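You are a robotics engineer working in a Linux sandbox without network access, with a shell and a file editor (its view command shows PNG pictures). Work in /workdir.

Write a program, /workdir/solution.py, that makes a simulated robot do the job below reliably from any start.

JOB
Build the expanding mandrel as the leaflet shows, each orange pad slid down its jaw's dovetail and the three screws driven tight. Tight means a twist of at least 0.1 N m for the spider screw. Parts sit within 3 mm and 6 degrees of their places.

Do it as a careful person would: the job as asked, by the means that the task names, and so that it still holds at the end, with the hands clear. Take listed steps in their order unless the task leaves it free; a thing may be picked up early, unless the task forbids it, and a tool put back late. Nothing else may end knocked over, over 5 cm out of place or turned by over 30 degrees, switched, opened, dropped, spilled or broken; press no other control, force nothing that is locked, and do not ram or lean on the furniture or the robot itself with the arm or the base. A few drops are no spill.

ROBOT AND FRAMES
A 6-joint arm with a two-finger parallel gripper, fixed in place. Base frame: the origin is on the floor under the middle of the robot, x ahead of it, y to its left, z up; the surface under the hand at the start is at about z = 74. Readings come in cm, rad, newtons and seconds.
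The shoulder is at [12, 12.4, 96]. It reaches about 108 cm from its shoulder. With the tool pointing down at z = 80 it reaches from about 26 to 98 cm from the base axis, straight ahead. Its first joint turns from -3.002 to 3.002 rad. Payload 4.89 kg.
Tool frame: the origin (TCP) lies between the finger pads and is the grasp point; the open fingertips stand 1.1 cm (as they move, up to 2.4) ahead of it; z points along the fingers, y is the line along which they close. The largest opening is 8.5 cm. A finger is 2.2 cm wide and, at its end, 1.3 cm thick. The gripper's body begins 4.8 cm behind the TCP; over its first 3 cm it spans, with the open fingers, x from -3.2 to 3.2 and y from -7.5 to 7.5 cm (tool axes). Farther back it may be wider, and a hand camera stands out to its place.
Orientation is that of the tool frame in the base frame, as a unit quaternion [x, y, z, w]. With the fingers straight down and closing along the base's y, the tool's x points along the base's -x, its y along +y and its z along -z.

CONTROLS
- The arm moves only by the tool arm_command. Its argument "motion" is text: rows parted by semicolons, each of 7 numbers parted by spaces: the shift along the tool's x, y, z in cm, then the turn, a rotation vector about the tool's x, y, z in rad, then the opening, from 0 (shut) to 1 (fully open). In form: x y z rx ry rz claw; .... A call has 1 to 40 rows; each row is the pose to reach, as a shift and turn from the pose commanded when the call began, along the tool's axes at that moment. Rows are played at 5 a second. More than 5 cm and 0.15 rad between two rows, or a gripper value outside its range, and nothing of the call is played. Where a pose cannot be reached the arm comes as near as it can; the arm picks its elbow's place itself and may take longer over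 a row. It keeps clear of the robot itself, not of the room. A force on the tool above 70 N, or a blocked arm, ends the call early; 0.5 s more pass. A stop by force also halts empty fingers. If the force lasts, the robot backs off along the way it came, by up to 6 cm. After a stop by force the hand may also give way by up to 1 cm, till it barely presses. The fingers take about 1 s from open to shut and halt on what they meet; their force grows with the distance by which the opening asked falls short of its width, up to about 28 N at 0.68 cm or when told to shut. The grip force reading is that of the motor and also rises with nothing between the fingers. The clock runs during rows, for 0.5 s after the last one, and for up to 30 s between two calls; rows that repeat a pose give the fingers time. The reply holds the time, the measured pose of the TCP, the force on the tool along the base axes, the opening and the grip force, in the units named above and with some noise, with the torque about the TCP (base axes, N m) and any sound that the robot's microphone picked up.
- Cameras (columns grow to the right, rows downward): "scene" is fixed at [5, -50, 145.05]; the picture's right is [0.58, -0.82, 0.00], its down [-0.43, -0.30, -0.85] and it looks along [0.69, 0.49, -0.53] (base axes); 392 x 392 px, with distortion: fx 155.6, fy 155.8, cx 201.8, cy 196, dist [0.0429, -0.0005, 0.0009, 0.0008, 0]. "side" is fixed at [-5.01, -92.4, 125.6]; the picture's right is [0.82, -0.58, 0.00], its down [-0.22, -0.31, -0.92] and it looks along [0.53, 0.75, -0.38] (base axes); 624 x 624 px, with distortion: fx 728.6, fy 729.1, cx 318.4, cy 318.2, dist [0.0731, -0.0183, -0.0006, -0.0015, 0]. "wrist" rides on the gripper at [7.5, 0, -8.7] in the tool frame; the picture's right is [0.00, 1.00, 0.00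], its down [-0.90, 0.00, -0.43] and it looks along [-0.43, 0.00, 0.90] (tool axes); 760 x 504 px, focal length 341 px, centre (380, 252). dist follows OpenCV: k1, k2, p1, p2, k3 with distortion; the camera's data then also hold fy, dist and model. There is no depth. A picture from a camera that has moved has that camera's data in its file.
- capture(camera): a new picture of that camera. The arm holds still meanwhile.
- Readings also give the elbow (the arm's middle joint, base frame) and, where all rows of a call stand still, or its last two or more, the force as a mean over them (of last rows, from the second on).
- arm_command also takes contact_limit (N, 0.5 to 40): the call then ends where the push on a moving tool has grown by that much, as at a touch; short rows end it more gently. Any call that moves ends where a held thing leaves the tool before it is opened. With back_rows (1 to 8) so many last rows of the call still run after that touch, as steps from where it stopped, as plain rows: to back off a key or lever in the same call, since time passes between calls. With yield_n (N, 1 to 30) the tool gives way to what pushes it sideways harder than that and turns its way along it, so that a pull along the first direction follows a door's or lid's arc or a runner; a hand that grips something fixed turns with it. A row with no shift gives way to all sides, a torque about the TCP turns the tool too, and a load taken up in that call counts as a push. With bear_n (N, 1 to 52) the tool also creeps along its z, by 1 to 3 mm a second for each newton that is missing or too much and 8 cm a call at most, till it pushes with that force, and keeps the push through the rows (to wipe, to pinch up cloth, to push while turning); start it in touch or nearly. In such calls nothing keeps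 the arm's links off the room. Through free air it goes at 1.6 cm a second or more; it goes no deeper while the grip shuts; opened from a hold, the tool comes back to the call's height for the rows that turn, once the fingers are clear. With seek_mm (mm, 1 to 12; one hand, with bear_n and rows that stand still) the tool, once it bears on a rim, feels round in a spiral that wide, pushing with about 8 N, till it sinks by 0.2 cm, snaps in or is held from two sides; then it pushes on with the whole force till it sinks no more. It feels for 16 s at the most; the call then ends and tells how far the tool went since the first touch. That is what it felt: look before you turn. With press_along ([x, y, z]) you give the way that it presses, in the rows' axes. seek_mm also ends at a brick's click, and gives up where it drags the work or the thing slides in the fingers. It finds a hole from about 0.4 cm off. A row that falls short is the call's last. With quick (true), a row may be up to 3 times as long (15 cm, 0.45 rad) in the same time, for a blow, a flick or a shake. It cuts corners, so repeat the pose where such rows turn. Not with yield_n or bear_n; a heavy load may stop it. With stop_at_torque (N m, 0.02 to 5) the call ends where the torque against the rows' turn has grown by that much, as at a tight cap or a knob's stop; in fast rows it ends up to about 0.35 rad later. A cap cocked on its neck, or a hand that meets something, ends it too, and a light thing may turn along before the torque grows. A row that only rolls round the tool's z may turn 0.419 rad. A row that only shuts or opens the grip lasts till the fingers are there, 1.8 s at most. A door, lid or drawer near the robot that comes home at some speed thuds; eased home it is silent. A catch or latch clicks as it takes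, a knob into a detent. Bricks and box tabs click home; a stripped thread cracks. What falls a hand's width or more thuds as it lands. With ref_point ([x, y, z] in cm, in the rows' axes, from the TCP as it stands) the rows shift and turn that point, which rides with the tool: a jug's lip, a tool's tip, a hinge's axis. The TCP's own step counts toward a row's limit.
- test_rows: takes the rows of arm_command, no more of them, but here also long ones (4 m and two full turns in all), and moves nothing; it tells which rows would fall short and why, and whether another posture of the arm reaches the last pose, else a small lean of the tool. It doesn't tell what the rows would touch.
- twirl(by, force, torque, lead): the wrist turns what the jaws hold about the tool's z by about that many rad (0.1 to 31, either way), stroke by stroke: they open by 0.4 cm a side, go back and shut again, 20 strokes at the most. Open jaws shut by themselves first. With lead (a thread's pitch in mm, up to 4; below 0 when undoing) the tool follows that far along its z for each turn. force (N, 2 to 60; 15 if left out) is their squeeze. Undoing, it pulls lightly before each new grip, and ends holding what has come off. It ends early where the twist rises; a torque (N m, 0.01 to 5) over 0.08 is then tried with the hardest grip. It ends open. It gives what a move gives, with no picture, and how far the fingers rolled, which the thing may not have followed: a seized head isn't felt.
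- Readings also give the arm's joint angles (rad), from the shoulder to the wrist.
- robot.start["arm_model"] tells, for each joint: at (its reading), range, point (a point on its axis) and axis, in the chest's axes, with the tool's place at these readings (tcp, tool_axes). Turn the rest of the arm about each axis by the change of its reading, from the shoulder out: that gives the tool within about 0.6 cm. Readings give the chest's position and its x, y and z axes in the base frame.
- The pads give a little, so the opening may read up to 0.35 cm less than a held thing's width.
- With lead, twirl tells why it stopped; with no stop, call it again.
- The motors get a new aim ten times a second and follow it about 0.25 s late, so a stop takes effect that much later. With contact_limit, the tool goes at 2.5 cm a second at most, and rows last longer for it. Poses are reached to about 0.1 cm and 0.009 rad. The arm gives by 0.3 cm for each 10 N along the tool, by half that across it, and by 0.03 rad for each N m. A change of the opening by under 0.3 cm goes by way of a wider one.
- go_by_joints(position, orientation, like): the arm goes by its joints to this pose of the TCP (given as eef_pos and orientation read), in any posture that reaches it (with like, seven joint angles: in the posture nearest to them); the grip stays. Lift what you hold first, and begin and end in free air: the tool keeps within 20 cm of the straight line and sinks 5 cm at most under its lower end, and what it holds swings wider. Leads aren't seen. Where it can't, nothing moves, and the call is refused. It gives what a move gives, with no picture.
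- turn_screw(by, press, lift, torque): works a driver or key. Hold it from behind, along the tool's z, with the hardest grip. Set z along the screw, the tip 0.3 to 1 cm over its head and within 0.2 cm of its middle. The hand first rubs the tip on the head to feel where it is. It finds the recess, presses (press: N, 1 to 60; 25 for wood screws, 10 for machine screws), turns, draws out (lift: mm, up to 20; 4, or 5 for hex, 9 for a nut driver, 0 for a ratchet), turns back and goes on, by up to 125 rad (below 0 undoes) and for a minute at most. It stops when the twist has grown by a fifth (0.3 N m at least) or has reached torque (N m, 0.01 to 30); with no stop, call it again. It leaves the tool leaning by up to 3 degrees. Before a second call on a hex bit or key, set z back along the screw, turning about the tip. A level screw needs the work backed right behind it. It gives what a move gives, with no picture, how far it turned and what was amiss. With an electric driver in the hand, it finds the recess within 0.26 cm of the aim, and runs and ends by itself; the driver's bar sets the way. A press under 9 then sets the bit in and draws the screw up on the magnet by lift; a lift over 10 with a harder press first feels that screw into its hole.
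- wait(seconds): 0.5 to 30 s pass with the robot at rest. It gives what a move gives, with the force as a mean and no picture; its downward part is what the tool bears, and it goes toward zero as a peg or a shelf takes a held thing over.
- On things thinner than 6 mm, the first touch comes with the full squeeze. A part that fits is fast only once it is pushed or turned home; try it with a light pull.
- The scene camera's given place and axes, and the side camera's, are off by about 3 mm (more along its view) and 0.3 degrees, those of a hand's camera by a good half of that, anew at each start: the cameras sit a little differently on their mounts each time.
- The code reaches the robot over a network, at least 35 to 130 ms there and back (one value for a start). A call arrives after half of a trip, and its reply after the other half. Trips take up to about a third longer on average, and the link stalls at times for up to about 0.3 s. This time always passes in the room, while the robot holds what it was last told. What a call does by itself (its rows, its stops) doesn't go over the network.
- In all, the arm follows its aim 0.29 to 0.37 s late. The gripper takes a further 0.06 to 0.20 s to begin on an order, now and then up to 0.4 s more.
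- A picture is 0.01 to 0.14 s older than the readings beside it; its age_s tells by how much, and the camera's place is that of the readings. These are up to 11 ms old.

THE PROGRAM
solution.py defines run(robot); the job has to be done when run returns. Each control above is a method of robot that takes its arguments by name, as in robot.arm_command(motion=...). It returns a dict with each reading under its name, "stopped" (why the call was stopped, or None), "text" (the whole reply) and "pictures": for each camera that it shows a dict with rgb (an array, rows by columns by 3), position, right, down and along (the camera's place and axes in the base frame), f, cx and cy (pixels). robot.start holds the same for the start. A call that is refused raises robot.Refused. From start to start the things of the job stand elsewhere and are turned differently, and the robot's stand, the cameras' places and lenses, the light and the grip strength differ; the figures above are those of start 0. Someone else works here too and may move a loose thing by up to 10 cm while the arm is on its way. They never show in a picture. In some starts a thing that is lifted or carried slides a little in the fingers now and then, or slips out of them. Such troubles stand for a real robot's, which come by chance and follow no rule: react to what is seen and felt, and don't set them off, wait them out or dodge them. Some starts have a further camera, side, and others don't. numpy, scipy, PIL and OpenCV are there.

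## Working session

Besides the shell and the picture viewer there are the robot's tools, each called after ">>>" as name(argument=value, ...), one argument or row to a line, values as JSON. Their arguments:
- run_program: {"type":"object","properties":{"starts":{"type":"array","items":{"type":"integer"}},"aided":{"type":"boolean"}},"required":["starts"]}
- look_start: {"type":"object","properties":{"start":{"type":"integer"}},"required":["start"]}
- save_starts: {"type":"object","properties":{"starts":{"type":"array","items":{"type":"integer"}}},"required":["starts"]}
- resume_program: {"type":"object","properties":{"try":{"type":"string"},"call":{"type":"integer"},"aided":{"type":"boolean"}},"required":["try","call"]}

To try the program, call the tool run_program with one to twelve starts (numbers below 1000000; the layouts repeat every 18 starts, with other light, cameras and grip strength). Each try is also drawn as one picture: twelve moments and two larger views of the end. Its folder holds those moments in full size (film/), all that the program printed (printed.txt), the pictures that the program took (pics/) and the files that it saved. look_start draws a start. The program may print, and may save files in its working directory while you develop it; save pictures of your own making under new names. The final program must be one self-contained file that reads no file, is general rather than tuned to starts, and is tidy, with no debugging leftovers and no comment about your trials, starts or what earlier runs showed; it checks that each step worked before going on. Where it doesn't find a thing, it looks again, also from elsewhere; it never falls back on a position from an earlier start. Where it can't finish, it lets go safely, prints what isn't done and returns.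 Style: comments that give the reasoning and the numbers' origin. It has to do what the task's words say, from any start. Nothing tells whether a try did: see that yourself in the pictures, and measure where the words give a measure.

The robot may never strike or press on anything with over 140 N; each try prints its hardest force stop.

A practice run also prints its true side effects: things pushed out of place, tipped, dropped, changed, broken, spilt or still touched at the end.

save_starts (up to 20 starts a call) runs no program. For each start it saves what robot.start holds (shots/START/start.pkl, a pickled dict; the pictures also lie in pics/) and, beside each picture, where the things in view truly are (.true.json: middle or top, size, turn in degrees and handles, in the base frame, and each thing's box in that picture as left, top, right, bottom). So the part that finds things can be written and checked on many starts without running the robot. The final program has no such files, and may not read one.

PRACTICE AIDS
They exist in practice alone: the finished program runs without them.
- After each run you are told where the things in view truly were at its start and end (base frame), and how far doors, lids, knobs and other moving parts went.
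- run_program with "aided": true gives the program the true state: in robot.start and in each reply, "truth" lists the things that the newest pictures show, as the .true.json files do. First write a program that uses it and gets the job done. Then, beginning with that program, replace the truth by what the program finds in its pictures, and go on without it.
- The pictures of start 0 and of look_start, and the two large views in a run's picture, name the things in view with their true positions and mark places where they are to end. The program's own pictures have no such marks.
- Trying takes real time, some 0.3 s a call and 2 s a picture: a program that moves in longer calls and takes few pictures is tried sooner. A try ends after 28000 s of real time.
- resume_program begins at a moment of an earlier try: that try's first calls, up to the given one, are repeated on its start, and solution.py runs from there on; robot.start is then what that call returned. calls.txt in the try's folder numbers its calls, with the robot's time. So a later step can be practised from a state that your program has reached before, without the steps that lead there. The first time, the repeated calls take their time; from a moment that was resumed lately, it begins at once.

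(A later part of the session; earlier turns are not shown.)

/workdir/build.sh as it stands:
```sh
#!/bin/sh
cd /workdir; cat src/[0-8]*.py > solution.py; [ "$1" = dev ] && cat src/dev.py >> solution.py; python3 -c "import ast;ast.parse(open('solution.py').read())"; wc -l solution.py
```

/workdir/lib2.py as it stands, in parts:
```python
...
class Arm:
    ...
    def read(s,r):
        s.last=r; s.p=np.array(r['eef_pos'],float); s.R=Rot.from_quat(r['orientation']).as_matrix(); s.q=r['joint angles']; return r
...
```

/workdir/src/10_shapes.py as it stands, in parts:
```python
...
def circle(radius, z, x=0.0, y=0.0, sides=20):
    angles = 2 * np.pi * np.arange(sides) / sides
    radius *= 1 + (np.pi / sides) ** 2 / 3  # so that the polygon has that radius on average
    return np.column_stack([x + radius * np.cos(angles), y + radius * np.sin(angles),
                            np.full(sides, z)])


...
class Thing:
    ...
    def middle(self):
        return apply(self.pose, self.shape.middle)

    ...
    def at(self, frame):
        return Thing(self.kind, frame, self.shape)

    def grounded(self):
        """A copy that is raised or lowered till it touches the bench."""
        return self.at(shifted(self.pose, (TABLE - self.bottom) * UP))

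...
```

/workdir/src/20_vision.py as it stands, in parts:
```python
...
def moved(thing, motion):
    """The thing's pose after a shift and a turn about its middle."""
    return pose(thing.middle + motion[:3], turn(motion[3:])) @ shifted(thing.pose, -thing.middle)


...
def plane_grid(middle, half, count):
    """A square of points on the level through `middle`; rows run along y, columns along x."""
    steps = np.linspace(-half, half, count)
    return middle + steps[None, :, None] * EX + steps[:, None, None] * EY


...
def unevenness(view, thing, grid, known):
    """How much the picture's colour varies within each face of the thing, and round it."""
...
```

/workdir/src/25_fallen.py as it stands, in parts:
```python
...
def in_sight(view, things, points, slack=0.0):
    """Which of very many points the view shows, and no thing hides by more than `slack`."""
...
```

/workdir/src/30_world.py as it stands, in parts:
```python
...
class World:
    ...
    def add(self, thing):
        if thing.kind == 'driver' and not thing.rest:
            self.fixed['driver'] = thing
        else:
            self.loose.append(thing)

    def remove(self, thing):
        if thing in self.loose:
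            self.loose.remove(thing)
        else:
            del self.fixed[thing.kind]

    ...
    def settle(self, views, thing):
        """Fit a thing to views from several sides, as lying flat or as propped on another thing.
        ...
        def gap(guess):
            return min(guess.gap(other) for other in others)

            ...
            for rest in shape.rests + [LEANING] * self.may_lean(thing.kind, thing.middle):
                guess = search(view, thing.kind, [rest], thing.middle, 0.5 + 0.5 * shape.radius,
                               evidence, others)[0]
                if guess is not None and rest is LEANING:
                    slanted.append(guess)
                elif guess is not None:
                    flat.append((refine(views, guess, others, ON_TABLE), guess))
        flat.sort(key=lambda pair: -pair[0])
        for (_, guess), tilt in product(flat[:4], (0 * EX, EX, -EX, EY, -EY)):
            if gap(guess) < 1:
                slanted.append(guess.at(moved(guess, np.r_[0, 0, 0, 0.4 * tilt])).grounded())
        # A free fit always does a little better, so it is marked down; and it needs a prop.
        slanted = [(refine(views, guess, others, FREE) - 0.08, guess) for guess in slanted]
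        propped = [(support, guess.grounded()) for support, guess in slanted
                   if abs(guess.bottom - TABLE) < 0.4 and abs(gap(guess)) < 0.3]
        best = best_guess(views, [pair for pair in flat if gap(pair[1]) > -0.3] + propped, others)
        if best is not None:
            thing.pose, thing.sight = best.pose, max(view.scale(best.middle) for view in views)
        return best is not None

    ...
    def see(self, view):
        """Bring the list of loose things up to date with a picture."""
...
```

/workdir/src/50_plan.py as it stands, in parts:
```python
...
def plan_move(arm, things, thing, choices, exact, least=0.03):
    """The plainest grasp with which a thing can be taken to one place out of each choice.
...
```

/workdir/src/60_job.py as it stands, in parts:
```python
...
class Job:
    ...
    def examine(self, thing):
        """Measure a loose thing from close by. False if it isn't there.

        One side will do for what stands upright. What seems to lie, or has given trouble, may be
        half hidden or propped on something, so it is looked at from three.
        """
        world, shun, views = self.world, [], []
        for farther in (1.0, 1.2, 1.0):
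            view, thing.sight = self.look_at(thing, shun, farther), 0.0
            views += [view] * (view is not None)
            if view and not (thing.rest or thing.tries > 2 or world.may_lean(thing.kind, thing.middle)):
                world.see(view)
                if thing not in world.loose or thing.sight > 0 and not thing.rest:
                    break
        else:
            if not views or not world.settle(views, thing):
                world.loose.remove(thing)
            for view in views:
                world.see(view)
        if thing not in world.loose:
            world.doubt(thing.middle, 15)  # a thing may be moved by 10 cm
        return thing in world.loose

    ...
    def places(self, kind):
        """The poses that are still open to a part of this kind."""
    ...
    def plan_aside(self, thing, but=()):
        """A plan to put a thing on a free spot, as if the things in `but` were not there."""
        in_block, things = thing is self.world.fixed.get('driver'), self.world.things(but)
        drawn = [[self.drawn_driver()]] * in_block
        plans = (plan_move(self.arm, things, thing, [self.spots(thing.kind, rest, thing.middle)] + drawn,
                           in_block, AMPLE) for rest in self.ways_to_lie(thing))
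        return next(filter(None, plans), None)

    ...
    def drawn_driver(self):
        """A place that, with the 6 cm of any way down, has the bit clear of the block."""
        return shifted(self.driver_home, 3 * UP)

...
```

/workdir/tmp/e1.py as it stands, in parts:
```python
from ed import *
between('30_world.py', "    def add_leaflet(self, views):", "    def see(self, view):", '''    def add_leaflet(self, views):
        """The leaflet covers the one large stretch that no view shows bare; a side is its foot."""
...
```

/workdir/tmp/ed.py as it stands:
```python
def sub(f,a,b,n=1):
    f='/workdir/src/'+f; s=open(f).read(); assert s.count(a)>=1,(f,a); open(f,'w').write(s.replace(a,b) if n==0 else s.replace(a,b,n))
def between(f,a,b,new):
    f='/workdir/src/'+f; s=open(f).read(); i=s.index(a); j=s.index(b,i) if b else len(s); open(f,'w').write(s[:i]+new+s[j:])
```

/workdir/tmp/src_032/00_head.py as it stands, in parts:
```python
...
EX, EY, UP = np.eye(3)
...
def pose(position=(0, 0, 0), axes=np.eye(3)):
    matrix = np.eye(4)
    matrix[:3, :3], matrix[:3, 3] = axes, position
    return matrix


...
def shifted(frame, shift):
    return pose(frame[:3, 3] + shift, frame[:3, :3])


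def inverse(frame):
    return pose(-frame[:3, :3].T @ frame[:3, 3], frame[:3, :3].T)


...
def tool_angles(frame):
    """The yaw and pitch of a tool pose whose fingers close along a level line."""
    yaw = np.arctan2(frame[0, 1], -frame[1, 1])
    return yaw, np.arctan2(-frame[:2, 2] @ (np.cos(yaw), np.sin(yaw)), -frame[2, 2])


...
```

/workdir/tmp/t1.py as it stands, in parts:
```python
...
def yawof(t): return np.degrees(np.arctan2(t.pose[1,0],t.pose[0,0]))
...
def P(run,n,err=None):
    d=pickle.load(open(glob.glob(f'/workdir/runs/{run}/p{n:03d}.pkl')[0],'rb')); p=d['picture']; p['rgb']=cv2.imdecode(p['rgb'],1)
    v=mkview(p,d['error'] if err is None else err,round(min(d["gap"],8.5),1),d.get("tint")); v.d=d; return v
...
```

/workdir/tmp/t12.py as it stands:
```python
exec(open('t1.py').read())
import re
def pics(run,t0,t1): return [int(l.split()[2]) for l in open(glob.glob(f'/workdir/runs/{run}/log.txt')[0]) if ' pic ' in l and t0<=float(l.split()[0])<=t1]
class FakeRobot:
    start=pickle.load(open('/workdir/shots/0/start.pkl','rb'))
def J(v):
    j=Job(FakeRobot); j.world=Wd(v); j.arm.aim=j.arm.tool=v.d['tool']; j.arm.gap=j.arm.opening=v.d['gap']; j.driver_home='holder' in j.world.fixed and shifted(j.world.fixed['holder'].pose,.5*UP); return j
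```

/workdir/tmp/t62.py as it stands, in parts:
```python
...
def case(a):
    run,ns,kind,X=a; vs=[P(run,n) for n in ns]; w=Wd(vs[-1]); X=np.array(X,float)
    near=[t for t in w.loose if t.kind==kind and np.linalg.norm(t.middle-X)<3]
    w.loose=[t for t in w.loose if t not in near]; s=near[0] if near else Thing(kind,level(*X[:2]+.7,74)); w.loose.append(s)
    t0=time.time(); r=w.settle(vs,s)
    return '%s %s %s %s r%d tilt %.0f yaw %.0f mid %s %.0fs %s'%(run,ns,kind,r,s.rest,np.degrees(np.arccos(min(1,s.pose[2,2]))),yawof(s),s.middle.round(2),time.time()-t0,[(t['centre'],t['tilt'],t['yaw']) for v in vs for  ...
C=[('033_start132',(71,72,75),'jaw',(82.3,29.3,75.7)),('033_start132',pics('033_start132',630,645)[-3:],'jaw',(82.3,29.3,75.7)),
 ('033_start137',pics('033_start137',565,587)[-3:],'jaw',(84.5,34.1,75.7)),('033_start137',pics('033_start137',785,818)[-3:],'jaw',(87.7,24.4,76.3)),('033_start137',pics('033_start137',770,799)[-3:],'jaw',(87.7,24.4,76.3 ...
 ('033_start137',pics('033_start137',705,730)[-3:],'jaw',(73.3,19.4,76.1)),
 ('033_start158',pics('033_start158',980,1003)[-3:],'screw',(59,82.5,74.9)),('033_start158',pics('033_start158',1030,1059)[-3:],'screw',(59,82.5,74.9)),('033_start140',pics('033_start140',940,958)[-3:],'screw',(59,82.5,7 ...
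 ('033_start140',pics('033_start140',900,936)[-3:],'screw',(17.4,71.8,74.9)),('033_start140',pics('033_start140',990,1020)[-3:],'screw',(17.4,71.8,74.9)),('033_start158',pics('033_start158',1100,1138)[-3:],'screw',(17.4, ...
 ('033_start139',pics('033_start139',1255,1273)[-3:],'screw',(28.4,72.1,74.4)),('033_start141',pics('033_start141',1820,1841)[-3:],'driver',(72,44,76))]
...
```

```bash
cd /workdir; sed -n 371,700p src/60_job.py; cat src/dev.py
```

```text
        if thing.kind == 'driver':
            return [1]  # it can't stand on its bit
        return dict.fromkeys([0, 3, 4, 1, 2, thing.rest] if thing.pose[2, 2] < -0.7 else [0, thing.rest])

    def spots(self, kind, rest, near):
        """Poses, in one way of lying, at a few free spots that the arm reaches with ease."""
        world, shape = self.world, SHAPES[kind]
        radius = np.linalg.norm(CELLS[..., :2] - self.arm.shoulder[:2], axis=2)
        room = np.minimum(world.room_left(), world.inset) * world.bare
        cost = np.linalg.norm(CELLS - near, axis=2) + 10 * np.maximum(shape.radius + 6 - room, 0)
        cost[(room < 3) | (radius < 50) | (radius > 80)] = np.inf
        # To stand a lying thing up, the hand leans toward its top: it needs room and reach there.
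        points, places = np.vstack([shape.skeleton, 8 * UP, 16 * UP]), []
        while len(places) < 36 and np.isfinite(cost.min()):
            spot = CELLS.reshape(-1, 3)[cost.argmin()]
            cost[np.linalg.norm(CELLS - spot, axis=2) < 10] = np.inf
            for place in (frame @ shape.rests[rest] for frame in spins(pose(spot), 12)):
                under = apply(place, points)
                if on_map(room, under).min() > 2 and on_map(radius, under)[-1] < 82:
                    places.append(place)
        return places

    def set_down(self, place=None):
        """Put what is held on the bench, at the given place or a free one."""
        arm, held = self.arm, self.held.held
        for _ in range(3):
            for rest in self.ways_to_lie(held.at(self.held.tool @ held.pose)):
                if place is None:
                    place = best_place(Room(arm, self.world.things()), self.held._replace(tool=arm.aim),
                                       self.spots(held.kind, rest, arm.aim[:3, 3]), AMPLE)
            if place is None:
                break
            goal = self.carry(place)
            if goal is not None and arm.slide(shifted(goal, 1.4 * UP), 0.35, TOUCH):
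                arm.slide(shifted(goal, -0.6 * UP), 0.12, TOUCH)
                self.check_grip()
                return self.release(place)
            # An early touch: something stands there unseen.
            self.world.bare[np.linalg.norm(CELLS - place[:3, 3], axis=2) < 7] = False
            place = None
        raise Failure(f'there is nowhere to put the {held.kind} down')

    # ---- The leaflet's steps ----------------------------------------------------------------

    def places(self, kind):
        """The poses that are still open to a part of this kind."""
        base = self.world.fixed['base'].pose
        places = {
            'spring': spins(base @ level(0, 0, PLATE + SPRING_DROP), 12),
            'jaw': [frame @ level(JAW_RADIUS, 0, PLATE) for frame in spins(base @ level(0, 0, 0, np.pi / 6), 6)],
            'pad': [jaw.pose @ level(PAD_OFFSET, 0, LEDGE) for jaw in self.world.fitted if jaw.kind == 'jaw'],
            'cone': spins(base @ level(0, 0, SPINDLE - SEATING['cone'][0]), 12),
            'spider': spins(base @ level(0, 0, POST), 3),
            'screw': [place for frame in spins(base, 3)
                      for place in spins(frame @ level(POST_RADIUS, 0, SCREW_SET), 24)],
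        }[kind]
        return [place for place in places if not any(
            thing.kind == kind and distance(thing.pose, place) < 2 for thing in self.world.fitted)]

    def plan_aside(self, thing, but=()):
        """A plan to put a thing on a free spot, as if the things in `but` were not there."""
        in_block, things = thing is self.world.fixed.get('driver'), self.world.things(but)
        drawn = [[self.drawn_driver()]] * in_block
        plans = (plan_move(self.arm, things, thing, [self.spots(thing.kind, rest, thing.middle)] + drawn,
                           in_block, AMPLE) for rest in self.ways_to_lie(thing))
        return next(filter(None, plans), None)

    def plan_detour(self, thing):
        """For a part that can't go straight to its place: put it, or what is in its way, aside."""
        world, plan = self.world, self.plan_aside(thing)
        parts = [other for other in world.loose if other.kind in PARTS and other is not thing]
        for movable in (parts, parts + [t for t in world.fixed.values() if t.kind == 'driver']):
            wish = None if plan else self.plan_aside(thing, movable)
            for other in movable if wish else ():
                room = Room(self.arm, [other], 0).way_down(wish.grasp.tool, wish.grasp.opening, AMPLE)
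                if room < AMPLE and not plan and (other not in parts or self.examine(other)):
                    plan = self.plan_aside(other)
        return plan

    def confirm(self, thing):
        """Check in a picture that a part sits within the task's 3 mm and 6 degrees of its place."""
        shun, others = [], self.world.things([thing])
        # The spider has to do better, or the screws won't pass through its eyes.
        angle = 0.03 if thing.kind == 'spider' else np.radians(6) if thing.shape.spin else np.inf
        # A part in its place shows over 0.7 of its edges, the small screw over 0.55.
        least = 0.5 if thing.kind == 'screw' else 0.62
        for _ in range(3):
            view, seen = self.look_at(thing, shun), thing.at(thing.pose)
            if view is not None and fit([view], seen, 0.5, others) > least and (
                    distance(seen.pose, thing.pose) < 0.3
                    and angle_between(seen.pose, thing.pose) < angle):
                thing.pose = seen.pose
                self.record(view)
                return True
        return False

    def accept(self, thing, is_home):
        """Count a part as fitted if it is seen in its place. A pad may need a push first."""
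        self.world.fitted.append(thing)
        accepted = False
        try:
            accepted = (is_home or self.press_home(thing)) and self.confirm(thing)
        finally:
            if not accepted:
                self.give_up(thing)
        return accepted

    def give_up(self, thing):
        """A part is not in its place after all: it may lie on the base, or on the bench round it."""
        self.world.fitted.remove(thing)
        self.world.doubt(thing.middle, 25)
        self.astray = 4

    def clear_base(self, kind):
        """Take a stray part off the base, unless it has dropped into a place of its own."""
        world, thing = self.world, self.find_on_base(kind)
        tries = self.astray - 1 if thing else 0
        for place in self.places(kind) if thing else ():
            seated = Thing(kind, seat(kind, place))
            off = (thing.middle - seated.middle) * (1, 1, kind != 'pad')  # a pad may stick on its rail
            if np.linalg.norm(off) < 0.4 and np.hypot(*thing.pose[2, :2]) * thing.shape.radius < 0.3:
                if self.accept(seated, kind != 'pad'):
                    thing, tries = None, 0
                break
        self.astray = tries
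        if thing is not None:
            world.fixed[kind] = thing
            try:
                plan = self.plan_aside(thing)
                if plan is not None and self.take(plan):
                    self.set_down(plan.places[0])
                    self.astray = 0
            finally:
                world.fixed.pop(kind, None)

    def put_aside(self, thing):
        plan = self.plan_detour(thing)
        if plan is not None and self.take(plan):
            self.set_down(plan.places[0])

    def try_part(self, kind):
        """One try at fitting a part of this kind."""
        if self.astray:
            self.clear_base(kind)
            return
        world, thing = self.world, self.choose(kind)
        thing.tries += 1
        if not self.examine(thing):
            return
        # A screw can be righted on its way; any other part is first stood up and measured again.
        is_ready = kind == 'screw' or thing.pose[2, 2] > 0.99
        plan = is_ready and plan_move(self.arm, world.things(), thing, [self.places(kind)], True)
        if not plan:
            if thing.tries > 1 or not is_ready:  # the others have had their turn
                self.put_aside(thing)
        elif self.take(plan):
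            height = self.insert(plan.places[0])
            if height is None:
                self.set_down()  # it may have slid in the fingers; a new grip puts that right
            else:
                thing = self.release(seat(kind, plan.places[0]))
                world.loose.remove(thing)
                self.accept(thing, kind != 'pad' or height < 0.2)

    def recover(self):
        """After a move has ended early: note what is lost, get clear, and put down what is held."""
        lost = self.held and self.arm.grip(0) < self.held.width - 0.4 and self.held.held.kind
        if lost:
            self.held = None
            self.world.doubt(self.arm.tool[:3, 3], 30)
        if lost == 'driver':
            self.find_driver()
        elif lost:
            self.astray = 4
        self.withdraw()
        if self.held and self.held.held.kind == 'driver':
            self.return_driver()
        elif self.held:
            self.set_down()

    def persist(self, step, is_done, tries, trouble):
        """Repeat a step, with a recovery from each mishap, till its aim is reached."""
        mishap = False
        for _ in range(tries):
            try:
                if mishap:
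                    self.recover()
                    mishap = False
                if is_done():
                    return
                step()
            except Stopped:
                mishap = True
        if mishap or not is_done():
            raise Failure(trouble)

    def fit_parts(self):
        for kind, count in PARTS.items():
            self.persist(lambda: self.try_part(kind),
                         lambda: [thing.kind for thing in self.world.fitted].count(kind) == count,
                         20 + 6 * count, f'a {kind} would not go into its place')

    # ---- The driver -------------------------------------------------------------------------

    def drawn_driver(self):
        """A place that, with the 6 cm of any way down, has the bit clear of the block."""
        return shifted(self.driver_home, 3 * UP)

    def find_driver(self):
        """A driver that slips out early drops back into its block; if not, it counts as missing."""
        world, driver = self.world, Thing('driver', self.driver_home)
        world.add(driver)
        self.arm.grip(FULLY_OPEN)
        view = self.look_at(driver, [])
        if view is None or agreement(view, driver, world.evidence(view, 'yellow', [driver]))[0] < 0.3:
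            world.remove(driver)

    def return_driver(self):
        if self.insert(self.driver_home) is None:
            self.set_down()
        else:
            self.release(self.driver_home)

    def stand_driver(self):
        """Bring a driver that lies on the bench back into its block."""
        driver = self.choose('driver')
        if self.examine(driver):
            choices = [[self.driver_home], [self.drawn_driver()]]
            plan = plan_move(self.arm, self.world.things(), driver, choices, True)
            if plan is None:
                self.put_aside(driver)
            elif self.take(plan):
                self.return_driver()

    def find_recess(self, goal):
        """Touch a screw's head, too lightly to start the driver, till the bit is in the recess.

        The recess is 0.15 to 0.3 cm deep. If the first touch isn't at the height that is due,
        the highest one stands for the head's top: the driver may have slid in the grip.
        """
        arm, tip, heights = self.arm, self.held.held.pose[:3, 3], []
        for probe in (*PROBES, *PROBES):
            aim = shifted(goal, probe)
            arm.come_down(shifted(aim, 1.8 * UP), point=tip)
            is_empty = arm.slide(shifted(aim, -0.4 * UP), 0.08, 2.0)
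            self.check_grip()
            height = (apply(arm.tool, tip) - apply(goal, tip))[2]
            if not is_empty and 0.11 < max(heights, default=HEAD_TOP) - height < 0.36:
                return True
            heights.append(height)
            arm.rise(goal[2, 3] + 2.4 - arm.aim[2, 3])
            if is_empty:
                self.give_up(min((thing for thing in self.world.fitted if thing.kind == 'screw'),
                                 key=lambda screw: distance(screw.pose, goal @ pose(tip))))
                break
        return False

    def drive(self, place):
        """Run one screw home. The driver starts when it is pushed on with more than 6 N."""
        arm, goal = self.arm, self.carry(place)
        for _ in range(3):
            if goal is None or not self.find_recess(goal):
                break
            # A screw runs 0.6 cm to its seat; a twist that comes sooner would be a jam.
            home = max(goal[2, 3] + 0.3, arm.tool[2, 3] - 0.45)
            for _ in range(2):
                # The stop is set at twice the 0.1 N m that the task asks for.
                twisted = arm.drive(apply(arm.tool @ self.held.held.pose, np.zeros(3)), 14, 0.2)
                if twisted and goal[2, 3] - 0.4 < arm.tool[2, 3] < home:
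                    return True
            arm.rise(goal[2, 3] + 3 - arm.aim[2, 3])
        return False

    def use_driver(self):
        """One try at driving the slack screws, from the block and back: it centres the bit."""
        world, posts = self.world, list(self.slack)
        self.fit_parts()  # the bit may have found a screw missing
        if 'driver' not in world.fixed:
            return self.stand_driver()
        frames = spins(world.fixed['base'].pose, 3)
        choices = [spins(frames[k] @ level(POST_RADIUS, 0, BIT_HOME), 12) for k in posts]
        plan = plan_move(self.arm, world.things(), world.fixed['driver'],
                         choices + [[self.drawn_driver()]], True)
        if plan is None or not self.take(plan):
            self.measure_holder()
            return
        for post, place in zip(posts, plan.places):
            if self.drive(place):
                self.slack.remove(post)
        self.return_driver()

    def build(self):
        self.find_fixtures()
        self.search_bench(PARTS, self.world.fixed['base'].middle)
        self.fit_parts()
        self.persist(self.use_driver, lambda: not self.slack and 'driver' in self.world.fixed,
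                     10, 'the screws would not all be driven, and the driver put back')

    def finish(self):
        """Put down what is still held, and leave the hand open high over the work."""
        self.recover()
        bearing, radius, _, yaw, _ = self.arm.stance(self.arm.aim)
        if self.go(self.arm.tool_at(bearing, min(radius, 55), TABLE + 34, yaw, 0)):
            self.arm.grip(FULLY_OPEN)


def run(robot):
    job = Job(robot)
    for step in (job.build, job.finish):
        try:
            step()
        except (Failure, Stopped, robot.Refused) as trouble:
            print('Stopped:', trouble)
    fitted = [thing.kind for thing in job.world.fitted]
    left = [f'{count - fitted.count(kind)} {kind}(s) not fitted' for kind, count in PARTS.items()
            if fitted.count(kind) < count]
    if job.slack:
        left.append(f'{len(job.slack)} screw(s) not tight')
    if job.driver_home is not None and 'driver' not in job.world.fixed:
        left.append('the driver is not in its block')
    print('Not done: ' + ', '.join(left) if left else 'The mandrel is built and its screws are tight.')


# ======================= DEV HOOKS (not in the final program) =======================
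import pickle as _pk, time as _tm, traceback as _tb
np.set_printoptions(suppress=True, precision=2, linewidth=200)
_LOG = open('log.txt', 'w'); _S = {'n': 0, 'depth': 0, 'job': None, 'truth': None}
def _log(*a):
    j = _S['job']; print('%5.0f' % (j.arm.reply['t'] if j else 0), ' ' * _S['depth'], *a, file=_LOG, flush=True)
def _yaw(p): return np.degrees(np.arctan2(p[1, 0], p[0, 0]))
def _fmt(x):
    if isinstance(x, Thing): return '<%s %s y%.1f r%d s%.0f>' % (x.kind, x.pose[:3, 3], _yaw(x.pose), x.rest, x.sight)
    if isinstance(x, Plan): return 'Plan(%s cost%.1f open%.1f pitch%.1f)' % (x.thing.kind, x.grasp.cost, x.grasp.opening, tool_angles(x.grasp.tool)[1])
    if isinstance(x, np.ndarray) and x.shape == (4, 4): return '%s' % x[:3, 3]
    if isinstance(x, View): return 'pic%d' % x.n
    if isinstance(x, (bool, np.bool_, str, float, int, type(None))): return '%.2f' % x if isinstance(x, float) else str(x)
    return '.'
def _wrap(cls, name, before=True):
    f = getattr(cls, name)
    def g(self, *a, **k):
        if before: _log('>', name, *map(_fmt, a))
        _S['depth'] += 1
        try: r = f(self, *a, **k)
        finally: _S['depth'] -= 1
        _log('<', name, *([] if before else map(_fmt, a)), '=', _fmt(r)); return r
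    setattr(cls, name, g)
for _n in ('try_part', 'search_bench', 'plan_detour', 'set_down', 'recover', 'drive', 'stand_driver', 'find_driver', 'clear_base', 'find_on_base'): _wrap(Job, _n)
for _n in ('examine', 'take', 'is_in_place', 'insert', 'confirm', 'press_home', 'find_recess', 'accept'): _wrap(Job, _n, False)
def _state(w): return {'fixed': [(k, t.pose.copy()) for k, t in w.fixed.items()], 'fitted': [(t.kind, t.pose.copy()) for t in w.fitted],
                       'loose': [(t.kind, t.pose.copy(), t.rest, t.sight) for t in w.loose], 'bare': np.packbits(w.bare)}
def _picture(self):
    r = self.robot.capture(camera='wrist'); p = r['pictures']['wrist']; _S['n'] += 1; _S['truth'] = r.get('truth')
    if self.tint is None: self.tint = find_bench(p)[0]; _log('tint', self.tint)
    _pk.dump({'picture': dict(p, rgb=cv2.imencode('.png', p['rgb'])[1]), 'truth': r.get('truth'), 'gap': self.arm.gap, 'tool': self.arm.tool, 'error': self.mount_error, 'tint': self.tint, 'world': _state(self.world),
              'held': self.held and (self.held.held.kind, self.held.held.pose)}, open('p%03d.pkl' % _S['n'], 'wb'))
    v = View(p, self.tint, self.free_pixels(self.arm.gap), self.mount_error); v.n = _S['n']; _log('pic', v.n, self.arm.tool[:3, 3], np.array(tool_angles(self.arm.tool))); return v
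Job.picture = _picture
_play = Arm.play
_LIMIT = 2400
def _p(self, poses, **o):
    if self.reply['t'] - self.robot.start['t'] > _LIMIT: raise RuntimeError('dev time limit')
    r = _play(self, poses, **o); rep = self.reply
    extra = [l for l in rep['text'].split('\n') if 'reach' in l or 'sound' in l or 'heard' in l]
    if not r or extra: _log('stop', self.tool[:3, 3], 'goal', poses[-1][:3, 3], rep['contact_force'], 'gap', self.gap, (rep['stopped'] or '')[:(22 if "row's line" in (rep['stopped'] or '') else 150)], extra or '')
    return r
Arm.play = _p
_drive = Arm.drive
def _d(self, *a):
    r = _drive(self, *a); _log('drove', self.tool[:3, 3], self.reply['contact_force'], self.reply['ft_torque'], self.reply['stopped'], [l for l in self.reply['text'].split('\n') if 'sound' in l or 'heard' in l]); return r
Arm.drive = _d
_see = World.see
def _s(self, view):
    old = {id(t): _fmt(t) for t in self.loose}; t0 = _tm.process_time(); _see(self, view); new = {id(t): _fmt(t) for t in self.loose}
    _log('see %.1fs' % (_tm.process_time() - t0), *['+' + s for k, s in new.items() if k not in old], *['-' + s for k, s in old.items() if k not in new])
World.see = _s
_fit = fit
def fit(view, thing, *a, **k):
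    import sys
    p = thing.pose; r = _fit(view, thing, *a, **k); who = sys._getframe(1).f_code.co_name
    if who not in ('search', '<listcomp>', 'refine'): _log('fit', who, _fmt(thing), 'moved', thing.pose[:3, 3] - p[:3, 3], '%.1fdeg' % np.degrees(angle_between(p, thing.pose)), 'sup %.2f' % r)
    return r
_pm = plan_move
def plan_move(arm, things, thing, *a):
    t0 = _tm.process_time(); r = _pm(arm, things, thing, *a); _log('plan', _fmt(thing), _fmt(r), '%.1fs' % (_tm.process_time() - t0)); return r
_ff = Job.find_fixtures
def _f(self):
    _ff(self); _log('fixtures', self.mount_error * (1, 1, 1, 1e3, 1e3, 1e3), *map(_fmt, self.world.fixed.values()))
Job.find_fixtures = _f
_route = Room.route
def _r(self, *a):
    t0 = _tm.process_time(); r = _route(self, *a); dt = _tm.process_time() - t0
    if r is None or dt > 1.5: _log('route', a[0][:3, 3], a[1][:3, 3], r and len(r), '%.1fs' % dt)
    return r
Room.route = _r
_init = Job.__init__
def _i(self, robot): _init(self, robot); _S['job'] = self
Job.__init__ = _i
_run = run
def run(robot):
    try: _run(robot)
    except Exception: _log(_tb.format_exc()); print(_tb.format_exc()[-600:])
    j = _S['job']; _log('end cpu %.0f' % _tm.process_time(), j.mount_error * (1, 1, 1, 1e3, 1e3, 1e3), *map(_fmt, j.world.things())); _LOG.close()
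_ms = World.settle
def _m(self, views, t):
    t0 = _tm.process_time(); r = _ms(self, views, t); _log('settle', r, _fmt(t), 'tilt %.0f' % np.degrees(np.arccos(min(1, t.pose[2, 2]))), t.middle, '%.0fs' % (_tm.process_time() - t0),
        [(x['centre'], x['tilt'], x['yaw']) for x in _S['truth'] or [] if np.linalg.norm(np.array(x['centre']) - t.middle) < 3]); return r
World.settle = _m
```

```bash
cd /workdir; cat tmp/t62.py; cat tmp/t61.py; cat tmp/inject.py; cat tmp/inject2.py; cat tmp/ed.py; cat tmp/sm.sh
```

```text
exec(open('t12.py').read())
from multiprocessing import Pool
def case(a):
    run,ns,kind,X=a; vs=[P(run,n) for n in ns]; w=Wd(vs[-1]); X=np.array(X,float)
    near=[t for t in w.loose if t.kind==kind and np.linalg.norm(t.middle-X)<3]
    w.loose=[t for t in w.loose if t not in near]; s=near[0] if near else Thing(kind,level(*X[:2]+.7,74)); w.loose.append(s)
    t0=time.time(); r=w.settle(vs,s)
    return '%s %s %s %s r%d tilt %.0f yaw %.0f mid %s %.0fs %s'%(run,ns,kind,r,s.rest,np.degrees(np.arccos(min(1,s.pose[2,2]))),yawof(s),s.middle.round(2),time.time()-t0,[(t['centre'],t['tilt'],t['yaw']) for v in vs for t in v.d['truth'] or [] if np.linalg.norm(np.array(t['centre'])-X)<2][:1])
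C=[('033_start132',(71,72,75),'jaw',(82.3,29.3,75.7)),('033_start132',pics('033_start132',630,645)[-3:],'jaw',(82.3,29.3,75.7)),
 ('033_start137',pics('033_start137',565,587)[-3:],'jaw',(84.5,34.1,75.7)),('033_start137',pics('033_start137',785,818)[-3:],'jaw',(87.7,24.4,76.3)),('033_start137',pics('033_start137',770,799)[-3:],'jaw',(87.7,24.4,76.3)),
 ('033_start137',pics('033_start137',705,730)[-3:],'jaw',(73.3,19.4,76.1)),
 ('033_start158',pics('033_start158',980,1003)[-3:],'screw',(59,82.5,74.9)),('033_start158',pics('033_start158',1030,1059)[-3:],'screw',(59,82.5,74.9)),('033_start140',pics('033_start140',940,958)[-3:],'screw',(59,82.5,74.9)),
 ('033_start140',pics('033_start140',900,936)[-3:],'screw',(17.4,71.8,74.9)),('033_start140',pics('033_start140',990,1020)[-3:],'screw',(17.4,71.8,74.9)),('033_start158',pics('033_start158',1100,1138)[-3:],'screw',(17.4,71.8,74.9)),('033_start176',pics('033_start176',880,912)[-3:],'screw',(17.4,71.8,74.9)),
 ('033_start139',pics('033_start139',1255,1273)[-3:],'screw',(28.4,72.1,74.4)),('033_start141',pics('033_start141',1820,1841)[-3:],'driver',(72,44,76))]
if __name__=='__main__':
  for l in Pool(6).map(case,C,1): print(l.replace('033_start',''))
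exec(open('t12.py').read())
n=pics('033_start138',1465,1478)[-1]; v=P('033_start138',n); j=J(v); w=j.world
s=[t for t in w.loose if t.kind=='screw' and np.linalg.norm(t.middle[:2]-(71,6))<2][0]
p=plan_move(j.arm,w.things(),s,[j.places('screw')],True); tool=p.places[0]@inverse(p.grasp.held.pose)
for dz in (0,2.2):
    a,L_=j.arm.posture(shifted(tool,dz*UP)); print(tool[:3,3],tool[:3,2],'angles',a); print(L_.reshape(8,4,3)[[0,-1]].reshape(-1,3)[[0,1,2,3,7]].round(1).tolist())
print([(k,t.pose[:3,3].round(0).tolist()) for k,t in w.fixed.items()])

# dev only: let go of carried things at random, to exercise the recovery
_RATE = 0.25
_rng = None
_take = Job.take
def _t(self, plan):
    global _rng
    if _rng is None: _rng = np.random.default_rng(int(abs(self.robot.start['eef_pos'][0] * 1000)))
    r = _take(self, plan); _S['slip'] = None
    if r and _rng.random() < _RATE and _S.setdefault('slips', 0) < 5: _S['slip'] = self.arm.reply['t'] + _rng.uniform(0.8, 5.5)
    return r
Job.take = _t
_p2 = Arm.play
def _pi(self, poses, **o):
    j = _S['job']
    if _S.get('slip') and j.held and not o:
        k = max(0, int((_S['slip'] - self.reply['t'] - 0.3) * 5))
        if k < len(poses):
            poses = poses[:k + 5]; poses += poses[-1:] * (k + 5 - len(poses)); rows = self._rows(poses).split('; '); w = min(1, (j.held.width + 1.2) / FULLY_OPEN)
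            rows = [r if i < k else r.rsplit(' ', 1)[0] + ' %.3f' % w for i, r in enumerate(rows)]
            self._read(self.robot.arm_command(motion='; '.join(rows))); self.aim = self.tool; _S['slip'] = None; _S['slips'] += 1
            _log('stop', self.tool[:3, 3], 'INJECTED left the tool', j.held.held.kind); self.reply['stopped'] = 'injected'; return False
    if o: _S['slip'] = None
    return _p2(self, poses, **o)
Arm.play = _pi

# dev only: let go of carried things over the base, and of the driver, to exercise the recovery
_LIMIT = 2700
_rng = None
_take = Job.take
def _t(self, plan):
    global _rng
    if _rng is None:
        _rng = np.random.default_rng(int(abs(self.robot.start['eef_pos'][0] * 1000) + abs(self.world.fixed['base'].pose[0, 3] * 100)))
        _S['drops'] = set(_rng.choice(np.arange(2, 20), 2, replace=False)); _S['lifts'] = 0; _S['drv'] = 1
        if np.hypot(*(self.world.fixed['base'].pose[:2, 3] - (29.5, 70.1))) < 1.5: _S['drops'] = set(); _S['drv'] = 0
        _log('INJECT at', sorted(_S['drops']))
    r = _take(self, plan); _S['slip'] = _S['over'] = None; _S['lifts'] += r
    if r and plan.thing.kind == 'driver':
        if _S['drv']: _S['slip'] = self.arm.reply['t'] + _rng.uniform(1.5, 6.5)
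    elif r and _S['lifts'] in _S['drops']: _S['over'] = True
    return r
Job.take = _t
_p2 = Arm.play
def _pi(self, poses, **o):
    j = _S['job']; k = len(poses)
    if j.held and not o:
        if _S.get('slip'): k = max(0, int((_S['slip'] - self.reply['t'] - 0.3) * 5))
        if _S.get('over'):
            near = [i for i, p in enumerate(poses) if distance(p, j.world.fixed['base'].pose) < 9.5]
            if near: k = max(0, near[0] - 1 + int(_rng.integers(0, 2)))
    if k < len(poses):
        poses = poses[:k + 1]; poses += poses[-1:] * 4; poses = poses[:40]; rows = self._rows(poses).split('; '); w = min(1, (j.held.width + 1.2) / FULLY_OPEN)
        rows = [r if i < k else r.rsplit(' ', 1)[0] + ' %.3f' % w for i, r in enumerate(rows)]
        self._read(self.robot.arm_command(motion='; '.join(rows))); self.aim = self.tool; _S['slip'] = _S['over'] = None
        if j.held.held.kind == 'driver': _S['drv'] = 0
        _log('stop', self.tool[:3, 3], 'INJECTED left the tool', j.held.held.kind); self.reply['stopped'] = 'injected'; return False
    if o and not (j.held and j.held.held.kind == 'driver'): _S['slip'] = None
    return _p2(self, poses, **o)
Arm.play = _pi
def sub(f,a,b,n=1):
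    f='/workdir/src/'+f; s=open(f).read(); assert s.count(a)>=1,(f,a); open(f,'w').write(s.replace(a,b) if n==0 else s.replace(a,b,n))
def between(f,a,b,new):
    f='/workdir/src/'+f; s=open(f).read(); i=s.index(a); j=s.index(b,i) if b else len(s); open(f,'w').write(s[:i]+new+s[j:])
#!/bin/sh
# usage: sm.sh 022_start4 -> troubles in the log
grep -E 'left the tool|(examine|take|confirm|press_home|drive|is_in_place).*= False|insert.*= None|has_slid = True|Trace|Error|heard|set_down =|route.*None|plan <.* None|blocked|reach' /workdir/runs/$1/log.txt | sed -E 's/ +/ /g; s/stopped in row [0-9]+: //; s/; the commanded pose is now the measured one//' | cut -c1-${2:-110}
```

```bash
cd /workdir/tmp; cat > e13.py <<'EOF'
from ed import *
sub('60_job.py','''            if not views or not world.settle(views, thing):
                world.loose.remove(thing)
            for view in views:
                world.see(view)
        if thing not in world.loose:
''','''            world.settle(views, thing)
            for view in views:
                world.see(view)
        if thing in world.loose and not thing.sight:
            world.loose.remove(thing)
        if thing not in world.loose:
''')
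sub('30_world.py','''        for (_, guess), tilt in product(flat[:4], (0 * EX, EX, -EX, EY, -EY)):
            if gap(guess) < 1:
                slanted.append(guess.at(moved(guess, np.r_[0, 0, 0, 0.4 * tilt])).grounded())
''','''        tilts = np.vstack([np.zeros(3), circle(0.35, 0, sides=4), circle(0.7, 0, sides=6)])
        for (_, guess), tilt in product(flat[:4], tilts):
            if gap(guess) < 1:
                slanted.append(guess.at(moved(guess, np.r_[0, 0, 0, tilt])).grounded())
''')
EOF
python3 e13.py && cd /workdir && ./build.sh dev && cd tmp && time python3 t62.py
```

```text
2261 solution.py
132 (71, 72, 75) jaw True r2 tilt 70 yaw 137 mid [82.23 29.31 75.88] 85s [([82.3, 29.3, 75.7], 73, 135.0)]
132 [68, 69] jaw True r2 tilt 71 yaw 135 mid [82.17 29.29 75.89] 51s [([82.3, 29.4, 75.7], 73, 135.0)]
137 [72, 73, 74] jaw True r2 tilt 73 yaw 117 mid [84.61 34.2  75.83] 71s [([84.5, 34.1, 75.7], 76, 117.0)]
137 [96, 97, 98] jaw False r2 tilt 90 yaw -109 mid [87.02 24.69 75.18] 67s [([87.7, 24.4, 76.3], 39, -45.0)]
137 [92, 93, 94] jaw False r1 tilt 90 yaw 57 mid [87.28 24.57 75.18] 93s [([87.7, 24.4, 76.3], 39, -45.0)]
137 [82, 83, 84] jaw True r3 tilt 103 yaw -134 mid [73.26 19.4  76.07] 39s [([73.3, 19.4, 76.1], 102, -134.0)]
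158 [69, 70, 71] screw True r0 tilt 0 yaw -24 mid [59.08 82.55 74.9 ] 61s []
158 [76, 77, 78] screw True r0 tilt 0 yaw 16 mid [59.02 82.41 74.9 ] 59s []
140 [71, 72, 73] screw True r0 tilt 0 yaw 71 mid [59.01 82.48 74.9 ] 59s []
140 [68, 69, 70] screw False r1 tilt 40 yaw -89 mid [17.5  71.73 74.87] 75s []
140 [76, 77, 78] screw False r1 tilt 40 yaw -125 mid [17.49 71.72 74.87] 72s []
158 [85, 86, 87] screw True r1 tilt 39 yaw -77 mid [17.5  71.8  74.88] 67s []
176 [63, 64, 65] screw False r1 tilt 80 yaw -24 mid [17.63 71.57 74.43] 61s []
139 [107, 108, 109] screw True r1 tilt 80 yaw -179 mid [28.45 72.04 74.43] 40s [([28.4, 72.1, 74.4], 78, -171.0)]
141 [145, 146, 147] driver True r1 tilt 88 yaw -136 mid [74.98 43.36 76.6 ] 44s []
real	2m56.113s
user	5m7.466s
sys	0m28.698s
```

```bash
cd /workdir/tmp; cat > t63.py <<'EOF'
exec(open('t62.py').read().split("if __name__")[0])
import cv2; cv2.setNumThreads(1)
OUT=[]
def best_guess(views, guesses, others):
    if not guesses: return None
    support, things = zip(*guesses)
    radius = things[0].shape.radius
    grid = plane_grid(things[np.argmax(support)].middle, 1.2 * radius, 64)
    known = [in_sight(view, others, grid, 0.5 * radius) for view in views]
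    uneven = [sum(unevenness(view, thing, grid, area) * area.sum()
                  for view, area in zip(views, known) if area.any()) for thing in things]
    m=support - 2 * np.log(np.add(uneven, 1e-6)); best=np.argmax(m)
    for k in list(np.argsort(-m)[:4])+[np.argmax(support)]:
        t=things[k]; OUT.append('    m %.2f sup %.2f tilt %.0f yaw %.0f mid %s'%(m[k]-m[best],support[k],np.degrees(np.arccos(min(1,t.pose[2,2]))),yawof(t),t.middle.round(2)))
    return things[best] if support[best] > 0.45 else None
def case2(a):
    OUT.clear(); r=case(a); return r+'\n'+'\n'.join(OUT)
if __name__=='__main__':
  for l in Pool(2).map(case2,[C[k] for k in (3,4,9,10,11,12)],1): print(l.replace('033_start',''))
EOF
time OMP_NUM_THREADS=1 python3 t63.py
```

```text
137 [96, 97, 98] jaw False r2 tilt 90 yaw -109 mid [87.02 24.69 75.18] 21s [([87.7, 24.4, 76.3], 39, -45.0)]
    m 0.00 sup 0.25 tilt 90 yaw 135 mid [87.17 24.12 75.18]
    m -0.00 sup 0.25 tilt 90 yaw 135 mid [87.17 24.12 75.18]
    m -0.01 sup 0.26 tilt 90 yaw 60 mid [87.1  24.17 75.18]
    m -0.03 sup 0.23 tilt 0 yaw 160 mid [87.53 24.18 76.1 ]
    m -0.06 sup 0.27 tilt 180 yaw 38 mid [86.42 24.07 76.1 ]
137 [92, 93, 94] jaw False r1 tilt 90 yaw 57 mid [87.28 24.57 75.18] 24s [([87.7, 24.4, 76.3], 39, -45.0)]
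    m 0.00 sup 0.24 tilt 0 yaw 160 mid [87.19 24.18 76.1 ]
    m -0.03 sup 0.27 tilt 90 yaw -43 mid [87.2  24.28 75.18]
    m -0.04 sup 0.23 tilt 0 yaw 139 mid [87.02 24.53 76.1 ]
    m -0.05 sup 0.24 tilt 102 yaw -47 mid [87.41 23.79 76.29]
    m -0.03 sup 0.27 tilt 90 yaw -43 mid [87.2  24.28 75.18]
140 [68, 69, 70] screw False r1 tilt 40 yaw -89 mid [17.5  71.73 74.87] 24s []
    m 0.00 sup 0.33 tilt 48 yaw -58 mid [17.93 71.46 74.81]
    m -0.06 sup 0.58 tilt 40 yaw -120 mid [17.49 71.72 74.87]
    m -0.06 sup 0.57 tilt 40 yaw -6 mid [17.49 71.72 74.87]
    m -0.07 sup 0.56 tilt 40 yaw -114 mid [17.49 71.72 74.87]
    m -0.06 sup 0.58 tilt 40 yaw -120 mid [17.49 71.72 74.87]
140 [76, 77, 78] screw False r1 tilt 40 yaw -125 mid [17.49 71.72 74.87] 21s []
    m 0.00 sup 0.37 tilt 53 yaw -75 mid [17.73 71.42 74.76]
    m -0.06 sup 0.38 tilt 45 yaw -91 mid [17.76 71.49 74.83]
    m -0.07 sup 0.42 tilt 56 yaw -9 mid [17.46 71.32 74.74]
    m -0.08 sup 0.38 tilt 44 yaw -124 mid [17.75 71.49 74.84]
    m -0.15 sup 0.50 tilt 37 yaw -127 mid [17.44 71.79 74.89]
158 [85, 86, 87] screw True r1 tilt 39 yaw -77 mid [17.5  71.8  74.88] 21s []
    m 0.00 sup 0.67 tilt 39 yaw -77 mid [17.5  71.8  74.88]
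    m -0.00 sup 0.57 tilt 53 yaw -67 mid [17.51 71.63 74.77]
    m -0.06 sup 0.54 tilt 30 yaw 11 mid [17.53 71.31 74.92]
    m -0.08 sup 0.51 tilt 48 yaw 3 mid [17.59 71.39 74.81]
    m 0.00 sup 0.67 tilt 39 yaw -77 mid [17.5  71.8  74.88]
176 [63, 64, 65] screw False r1 tilt 80 yaw -24 mid [17.63 71.57 74.43] 23s []
    m 0.00 sup 0.42 tilt 44 yaw -15 mid [17.68 71.48 74.84]
    m -0.08 sup 0.43 tilt 48 yaw -9 mid [17.35 71.44 74.81]
    m -0.09 sup 0.61 tilt 41 yaw -89 mid [17.33 71.71 74.86]
    m -0.09 sup 0.61 tilt 41 yaw -132 mid [17.33 71.71 74.86]
    m -0.09 sup 0.61 tilt 41 yaw -89 mid [17.33 71.71 74.86]
real	1m11.150s
user	2m7.217s
sys	0m8.784s
```

```bash
cd /workdir/tmp; cat > e14.py <<'EOF'
from ed import *
sub('30_world.py','''        tilts = np.vstack([np.zeros(3), circle(0.35, 0, sides=4), circle(0.7, 0, sides=6)])
        for (_, guess), tilt in product(flat[:4], tilts):
            if gap(guess) < 1:
                slanted.append(guess.at(moved(guess, np.r_[0, 0, 0, tilt])).grounded())
''','''        for (_, guess), tilt in product(flat[:4], (0 * EX, EX, -EX, EY, -EY)):
            if gap(guess) < 1:
                slanted.append(guess.at(moved(guess, np.r_[0, 0, 0, 0.4 * tilt])).grounded())
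''')
between('25_fallen.py','def best_guess',None,'''def best_guess(views, guesses, others):
    """Of pairs of support and thing, the thing that best explains the views, if any does.

    Among those whose edges are borne out nearly as well as any, the faces' evenness decides.
    """
    least = max([0.45] + [support - 0.12 for support, _ in guesses])
    guesses = [(support, thing) for support, thing in guesses if support > least]
    if not guesses:
        return None
    support, things = zip(*guesses)
    radius = things[0].shape.radius
    grid = plane_grid(things[np.argmax(support)].middle, 1.2 * radius, 64)
    known = [in_sight(view, others, grid, 0.5 * radius) for view in views]
    uneven = [sum(unevenness(view, thing, grid, area) * area.sum()
                  for view, area in zip(views, known) if area.any()) for thing in things]
    return things[np.argmax(support - 2 * np.log(np.add(uneven, 1e-6)))]


''')
EOF
python3 e14.py && cd /workdir && ./build.sh dev && cd tmp && sed -i 's/Pool(6)/Pool(2)/' t62.py && time OMP_NUM_THREADS=1 python3 t62.py; cat t49.py
```

```text
2264 solution.py
132 (71, 72, 75) jaw True r2 tilt 70 yaw 137 mid [82.23 29.31 75.88] 19s [([82.3, 29.3, 75.7], 73, 135.0)]
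132 [68, 69] jaw True r2 tilt 71 yaw 135 mid [82.17 29.29 75.88] 9s [([82.3, 29.4, 75.7], 73, 135.0)]
137 [72, 73, 74] jaw True r2 tilt 73 yaw 117 mid [84.61 34.2  75.83] 15s [([84.5, 34.1, 75.7], 76, 117.0)]
137 [96, 97, 98] jaw False r2 tilt 90 yaw -109 mid [87.02 24.69 75.18] 10s [([87.7, 24.4, 76.3], 39, -45.0)]
137 [92, 93, 94] jaw False r1 tilt 90 yaw 57 mid [87.28 24.57 75.18] 12s [([87.7, 24.4, 76.3], 39, -45.0)]
137 [82, 83, 84] jaw True r3 tilt 103 yaw -134 mid [73.26 19.4  76.07] 9s [([73.3, 19.4, 76.1], 102, -134.0)]
158 [69, 70, 71] screw True r0 tilt 0 yaw -24 mid [59.08 82.55 74.9 ] 11s []
158 [76, 77, 78] screw True r0 tilt 0 yaw 16 mid [59.02 82.41 74.9 ] 11s []
140 [71, 72, 73] screw True r0 tilt 0 yaw 71 mid [59.01 82.48 74.9 ] 10s []
140 [68, 69, 70] screw True r1 tilt 40 yaw -120 mid [17.49 71.72 74.87] 13s []
140 [76, 77, 78] screw True r1 tilt 37 yaw -127 mid [17.44 71.79 74.89] 13s []
158 [85, 86, 87] screw True r1 tilt 39 yaw -77 mid [17.5  71.8  74.88] 15s []
176 [63, 64, 65] screw True r1 tilt 41 yaw -89 mid [17.33 71.71 74.86] 14s []
139 [107, 108, 109] screw True r1 tilt 80 yaw -179 mid [28.45 72.04 74.43] 8s [([28.4, 72.1, 74.4], 78, -171.0)]
141 [145, 146, 147] driver False r1 tilt 90 yaw -48 mid [74.28 42.73 76.7 ] 9s []
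exec(open('t12.py').read())
import ast,os
C=[]
for f in sorted(glob.glob('/workdir/runs/031*/log.txt')):
    for l in open(f):
        if 'PAIRS' in l:
            m=re.search(r'PAIRS (\w+) (\[.*?\]) (\[.*\])',l); C.append((f.split('/')[-2],m.group(1),ast.literal_eval(m.group(2))))
for i in map(int,sys.argv[1:]):
    run,kind,pairs=C[i]; t0=time.time()
    A=[P(run,p) for p,q in pairs]; B=[P(run,q) for p,q in pairs]; j=J(B[0]); w=j.world; base=w.fixed['base']; others=[base]+w.fitted
    for a in A: a.correct(B[0].d['error'])
    E=[changes(a,b)*~b.cover(w.fitted[len(a.d['world']['fitted']):],.3) for a,b in zip(A,B)]
    h=Hull(kind,list(zip(B,E)),base,others)
    if h.is_empty: print(i,kind,'empty'); continue
    G=h.guesses(); t=best_guess(B,G,others)
    if t is None: print(i,kind,'none',h.peak); continue
    w.fixed[kind]=t; t1=time.time(); p=j.plan_aside(t)
    print(i,run,kind,len(G),'%.0fs'%(t1-t0),[(t['centre'],t['tilt'],t['yaw']) for t in B[-1].d['truth'] if kindof(t['name'])==kind and np.linalg.norm(t['centre']-h.peak)<3],t.middle.round(1),'tilt %.0f'%np.degrees(np.arccos(t.pose[2,2])),'yaw %.0f'%yawof(t),'r%.1f'%distance(pose(t.middle),base.pose),'plan',p and (round(p.grasp.cost,1),p.grasp.width,Thing(kind,p.places[0]).rest),'%.0fs'%(time.time()-t1))
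real	1m35.715s
user	2m40.869s
sys	0m17.726s
```

```bash
cd /workdir/tmp; sed -i 's/t=best_guess(B,G,others)/t=best_guess(B,[(refine(B,g,others,FREE),g) for g in G],others)/' t49.py; grep -c PAIRS ../runs/031*/log.txt; (OMP_NUM_THREADS=1 timeout 500 python3 t49.py 0 1 2 3 4 5 6 7 > o1.txt 2>&1 &) ; OMP_NUM_THREADS=1 timeout 500 python3 t49.py 8 9 10 11 12 13 14 15 > o2.txt 2>&1; sleep 20; cat o1.txt o2.txt | cut -c1-220
```

```text
../runs/031_start37/log.txt:0
../runs/031_start38/log.txt:0
../runs/031_start39/log.txt:0
../runs/031_start51/log.txt:0
../runs/031_start55/log.txt:5
../runs/031_start56/log.txt:5
../runs/031_start57/log.txt:5
../runs/031_start60/log.txt:5
../runs/031_start67/log.txt:5
../runs/031_start73/log.txt:5
../runs/031_start74/log.txt:0
0 031_start55 spring 13 11s [([58.4, 19.0, 77.8], 90, 157.0)] [58.3 19.  77.5] tilt 93 yaw -59 r2.1 plan (np.float64(4.0), 1.8, np.int64(1)) 23s
1 jaw none [70.875 18.291 78.372]
2 jaw empty
3 jaw empty
4 031_start55 jaw 30 14s [([63.8, 15.7, 78.5], 90, 30.0)] [63.8 15.9 78.5] tilt 89 yaw 30 r4.5 plan (np.float64(1.7), 4.2, np.int64(1)) 27s
5 jaw empty
6 jaw empty
7 jaw empty
8 jaw empty
9 031_start56 jaw 30 20s [([66.3, 27.0, 78.3], 85, -167.0)] [66.4 27.  78.3] tilt 84 yaw -166 r6.8 plan (np.float64(2.7), 4.1, np.int64(0)) 21s
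10 031_start57 jaw 30 19s [([66.1, 22.2, 79.4], 0, -35.0)] [66.2 22.3 79.4] tilt 0 yaw -35 r8.7 plan (np.float64(0.0), 2.4, np.int64(0)) 0s
11 031_start57 jaw 30 24s [([63.7, 27.3, 79.4], 102, 136.0)] [63.8 27.4 79.5] tilt 102 yaw 136 r3.6 plan (np.float64(1.4), 2.4, np.int64(0)) 24s
12 031_start57 jaw 30 23s [([65.8, 32.6, 78.3], 105, 17.0)] [65.9 32.6 78.4] tilt 105 yaw 17 r6.7 plan (np.float64(3.7), 4.1, np.int64(0)) 15s
13 pad empty
14 pad none [52.813 35.808 82.074]
15 031_start60 pad 30 23s [] [82.  14.1 75.1] tilt 89 yaw 85 r15.0 plan (np.float64(0.0), 3.4, np.int64(2)) 25s
```

```bash
cd /workdir/tmp; cat > t64.py <<'EOF'
exec(open('t12.py').read())
def show(p): return p and ('cost %.1f w %.1f pitch %.2f'%(p.grasp.cost,p.grasp.width,tool_angles(p.grasp.tool)[1]), p.thing.kind, (p.places[0]@inverse(p.grasp.held.pose))[:3,2:].T.round(2).tolist())
for run,t0,t1,kind,X in [('033_start138',1465,1478,'screw',(71,6)),('033_start139',1255,1273,'screw',(28.4,72.1)),('033_start141',1820,1841,'driver',(74,43)),('033_start158',1100,1138,'screw',(17.4,71.8))]:
    n=pics(run,t0,t1)[-1]; v=P(run,n); j=J(v); w=j.world
    s=[t for t in w.loose if t.kind==kind and np.linalg.norm(t.middle[:2]-X)<4]
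    if not s: print(run,'none'); continue
    s=s[0]; j.driver_home=shifted(w.fixed['holder'].pose,.5*UP)
    t=time.time(); p=plan_move(j.arm,w.things(),s,[j.places('screw')] if kind=='screw' else [[j.driver_home],[j.drawn_driver()]],True)
    print(run,s.middle.round(1),s.rest,'exact',show(p),'%.0fs'%(time.time()-t)); t=time.time()
    if not p: print('   aside',show(j.plan_aside(s)),'%.0fs'%(time.time()-t))
EOF
OMP_NUM_THREADS=1 timeout 500 python3 t64.py
```

```text
033_start138 [71.   6.4 74.4] 1 exact ('cost 0.6 w 1.1 pitch 0.00', 'screw', [[0.35, -0.92, -0.18], [52.9, 22.14, 84.76]]) 1s
033_start139 [28.3 72.  74.4] 1 exact None 1s
   aside None 15s
033_start141 [74.3 42.7 76.7] 1 exact None 1s
   aside None 6s
033_start158 [17.5 71.8 74.9] 1 exact None 1s
   aside ('cost 1.9 w 1.1 pitch -0.60', 'screw', [[0.87, -0.11, -0.48], [7.95, 74.25, 76.16]]) 17s
```

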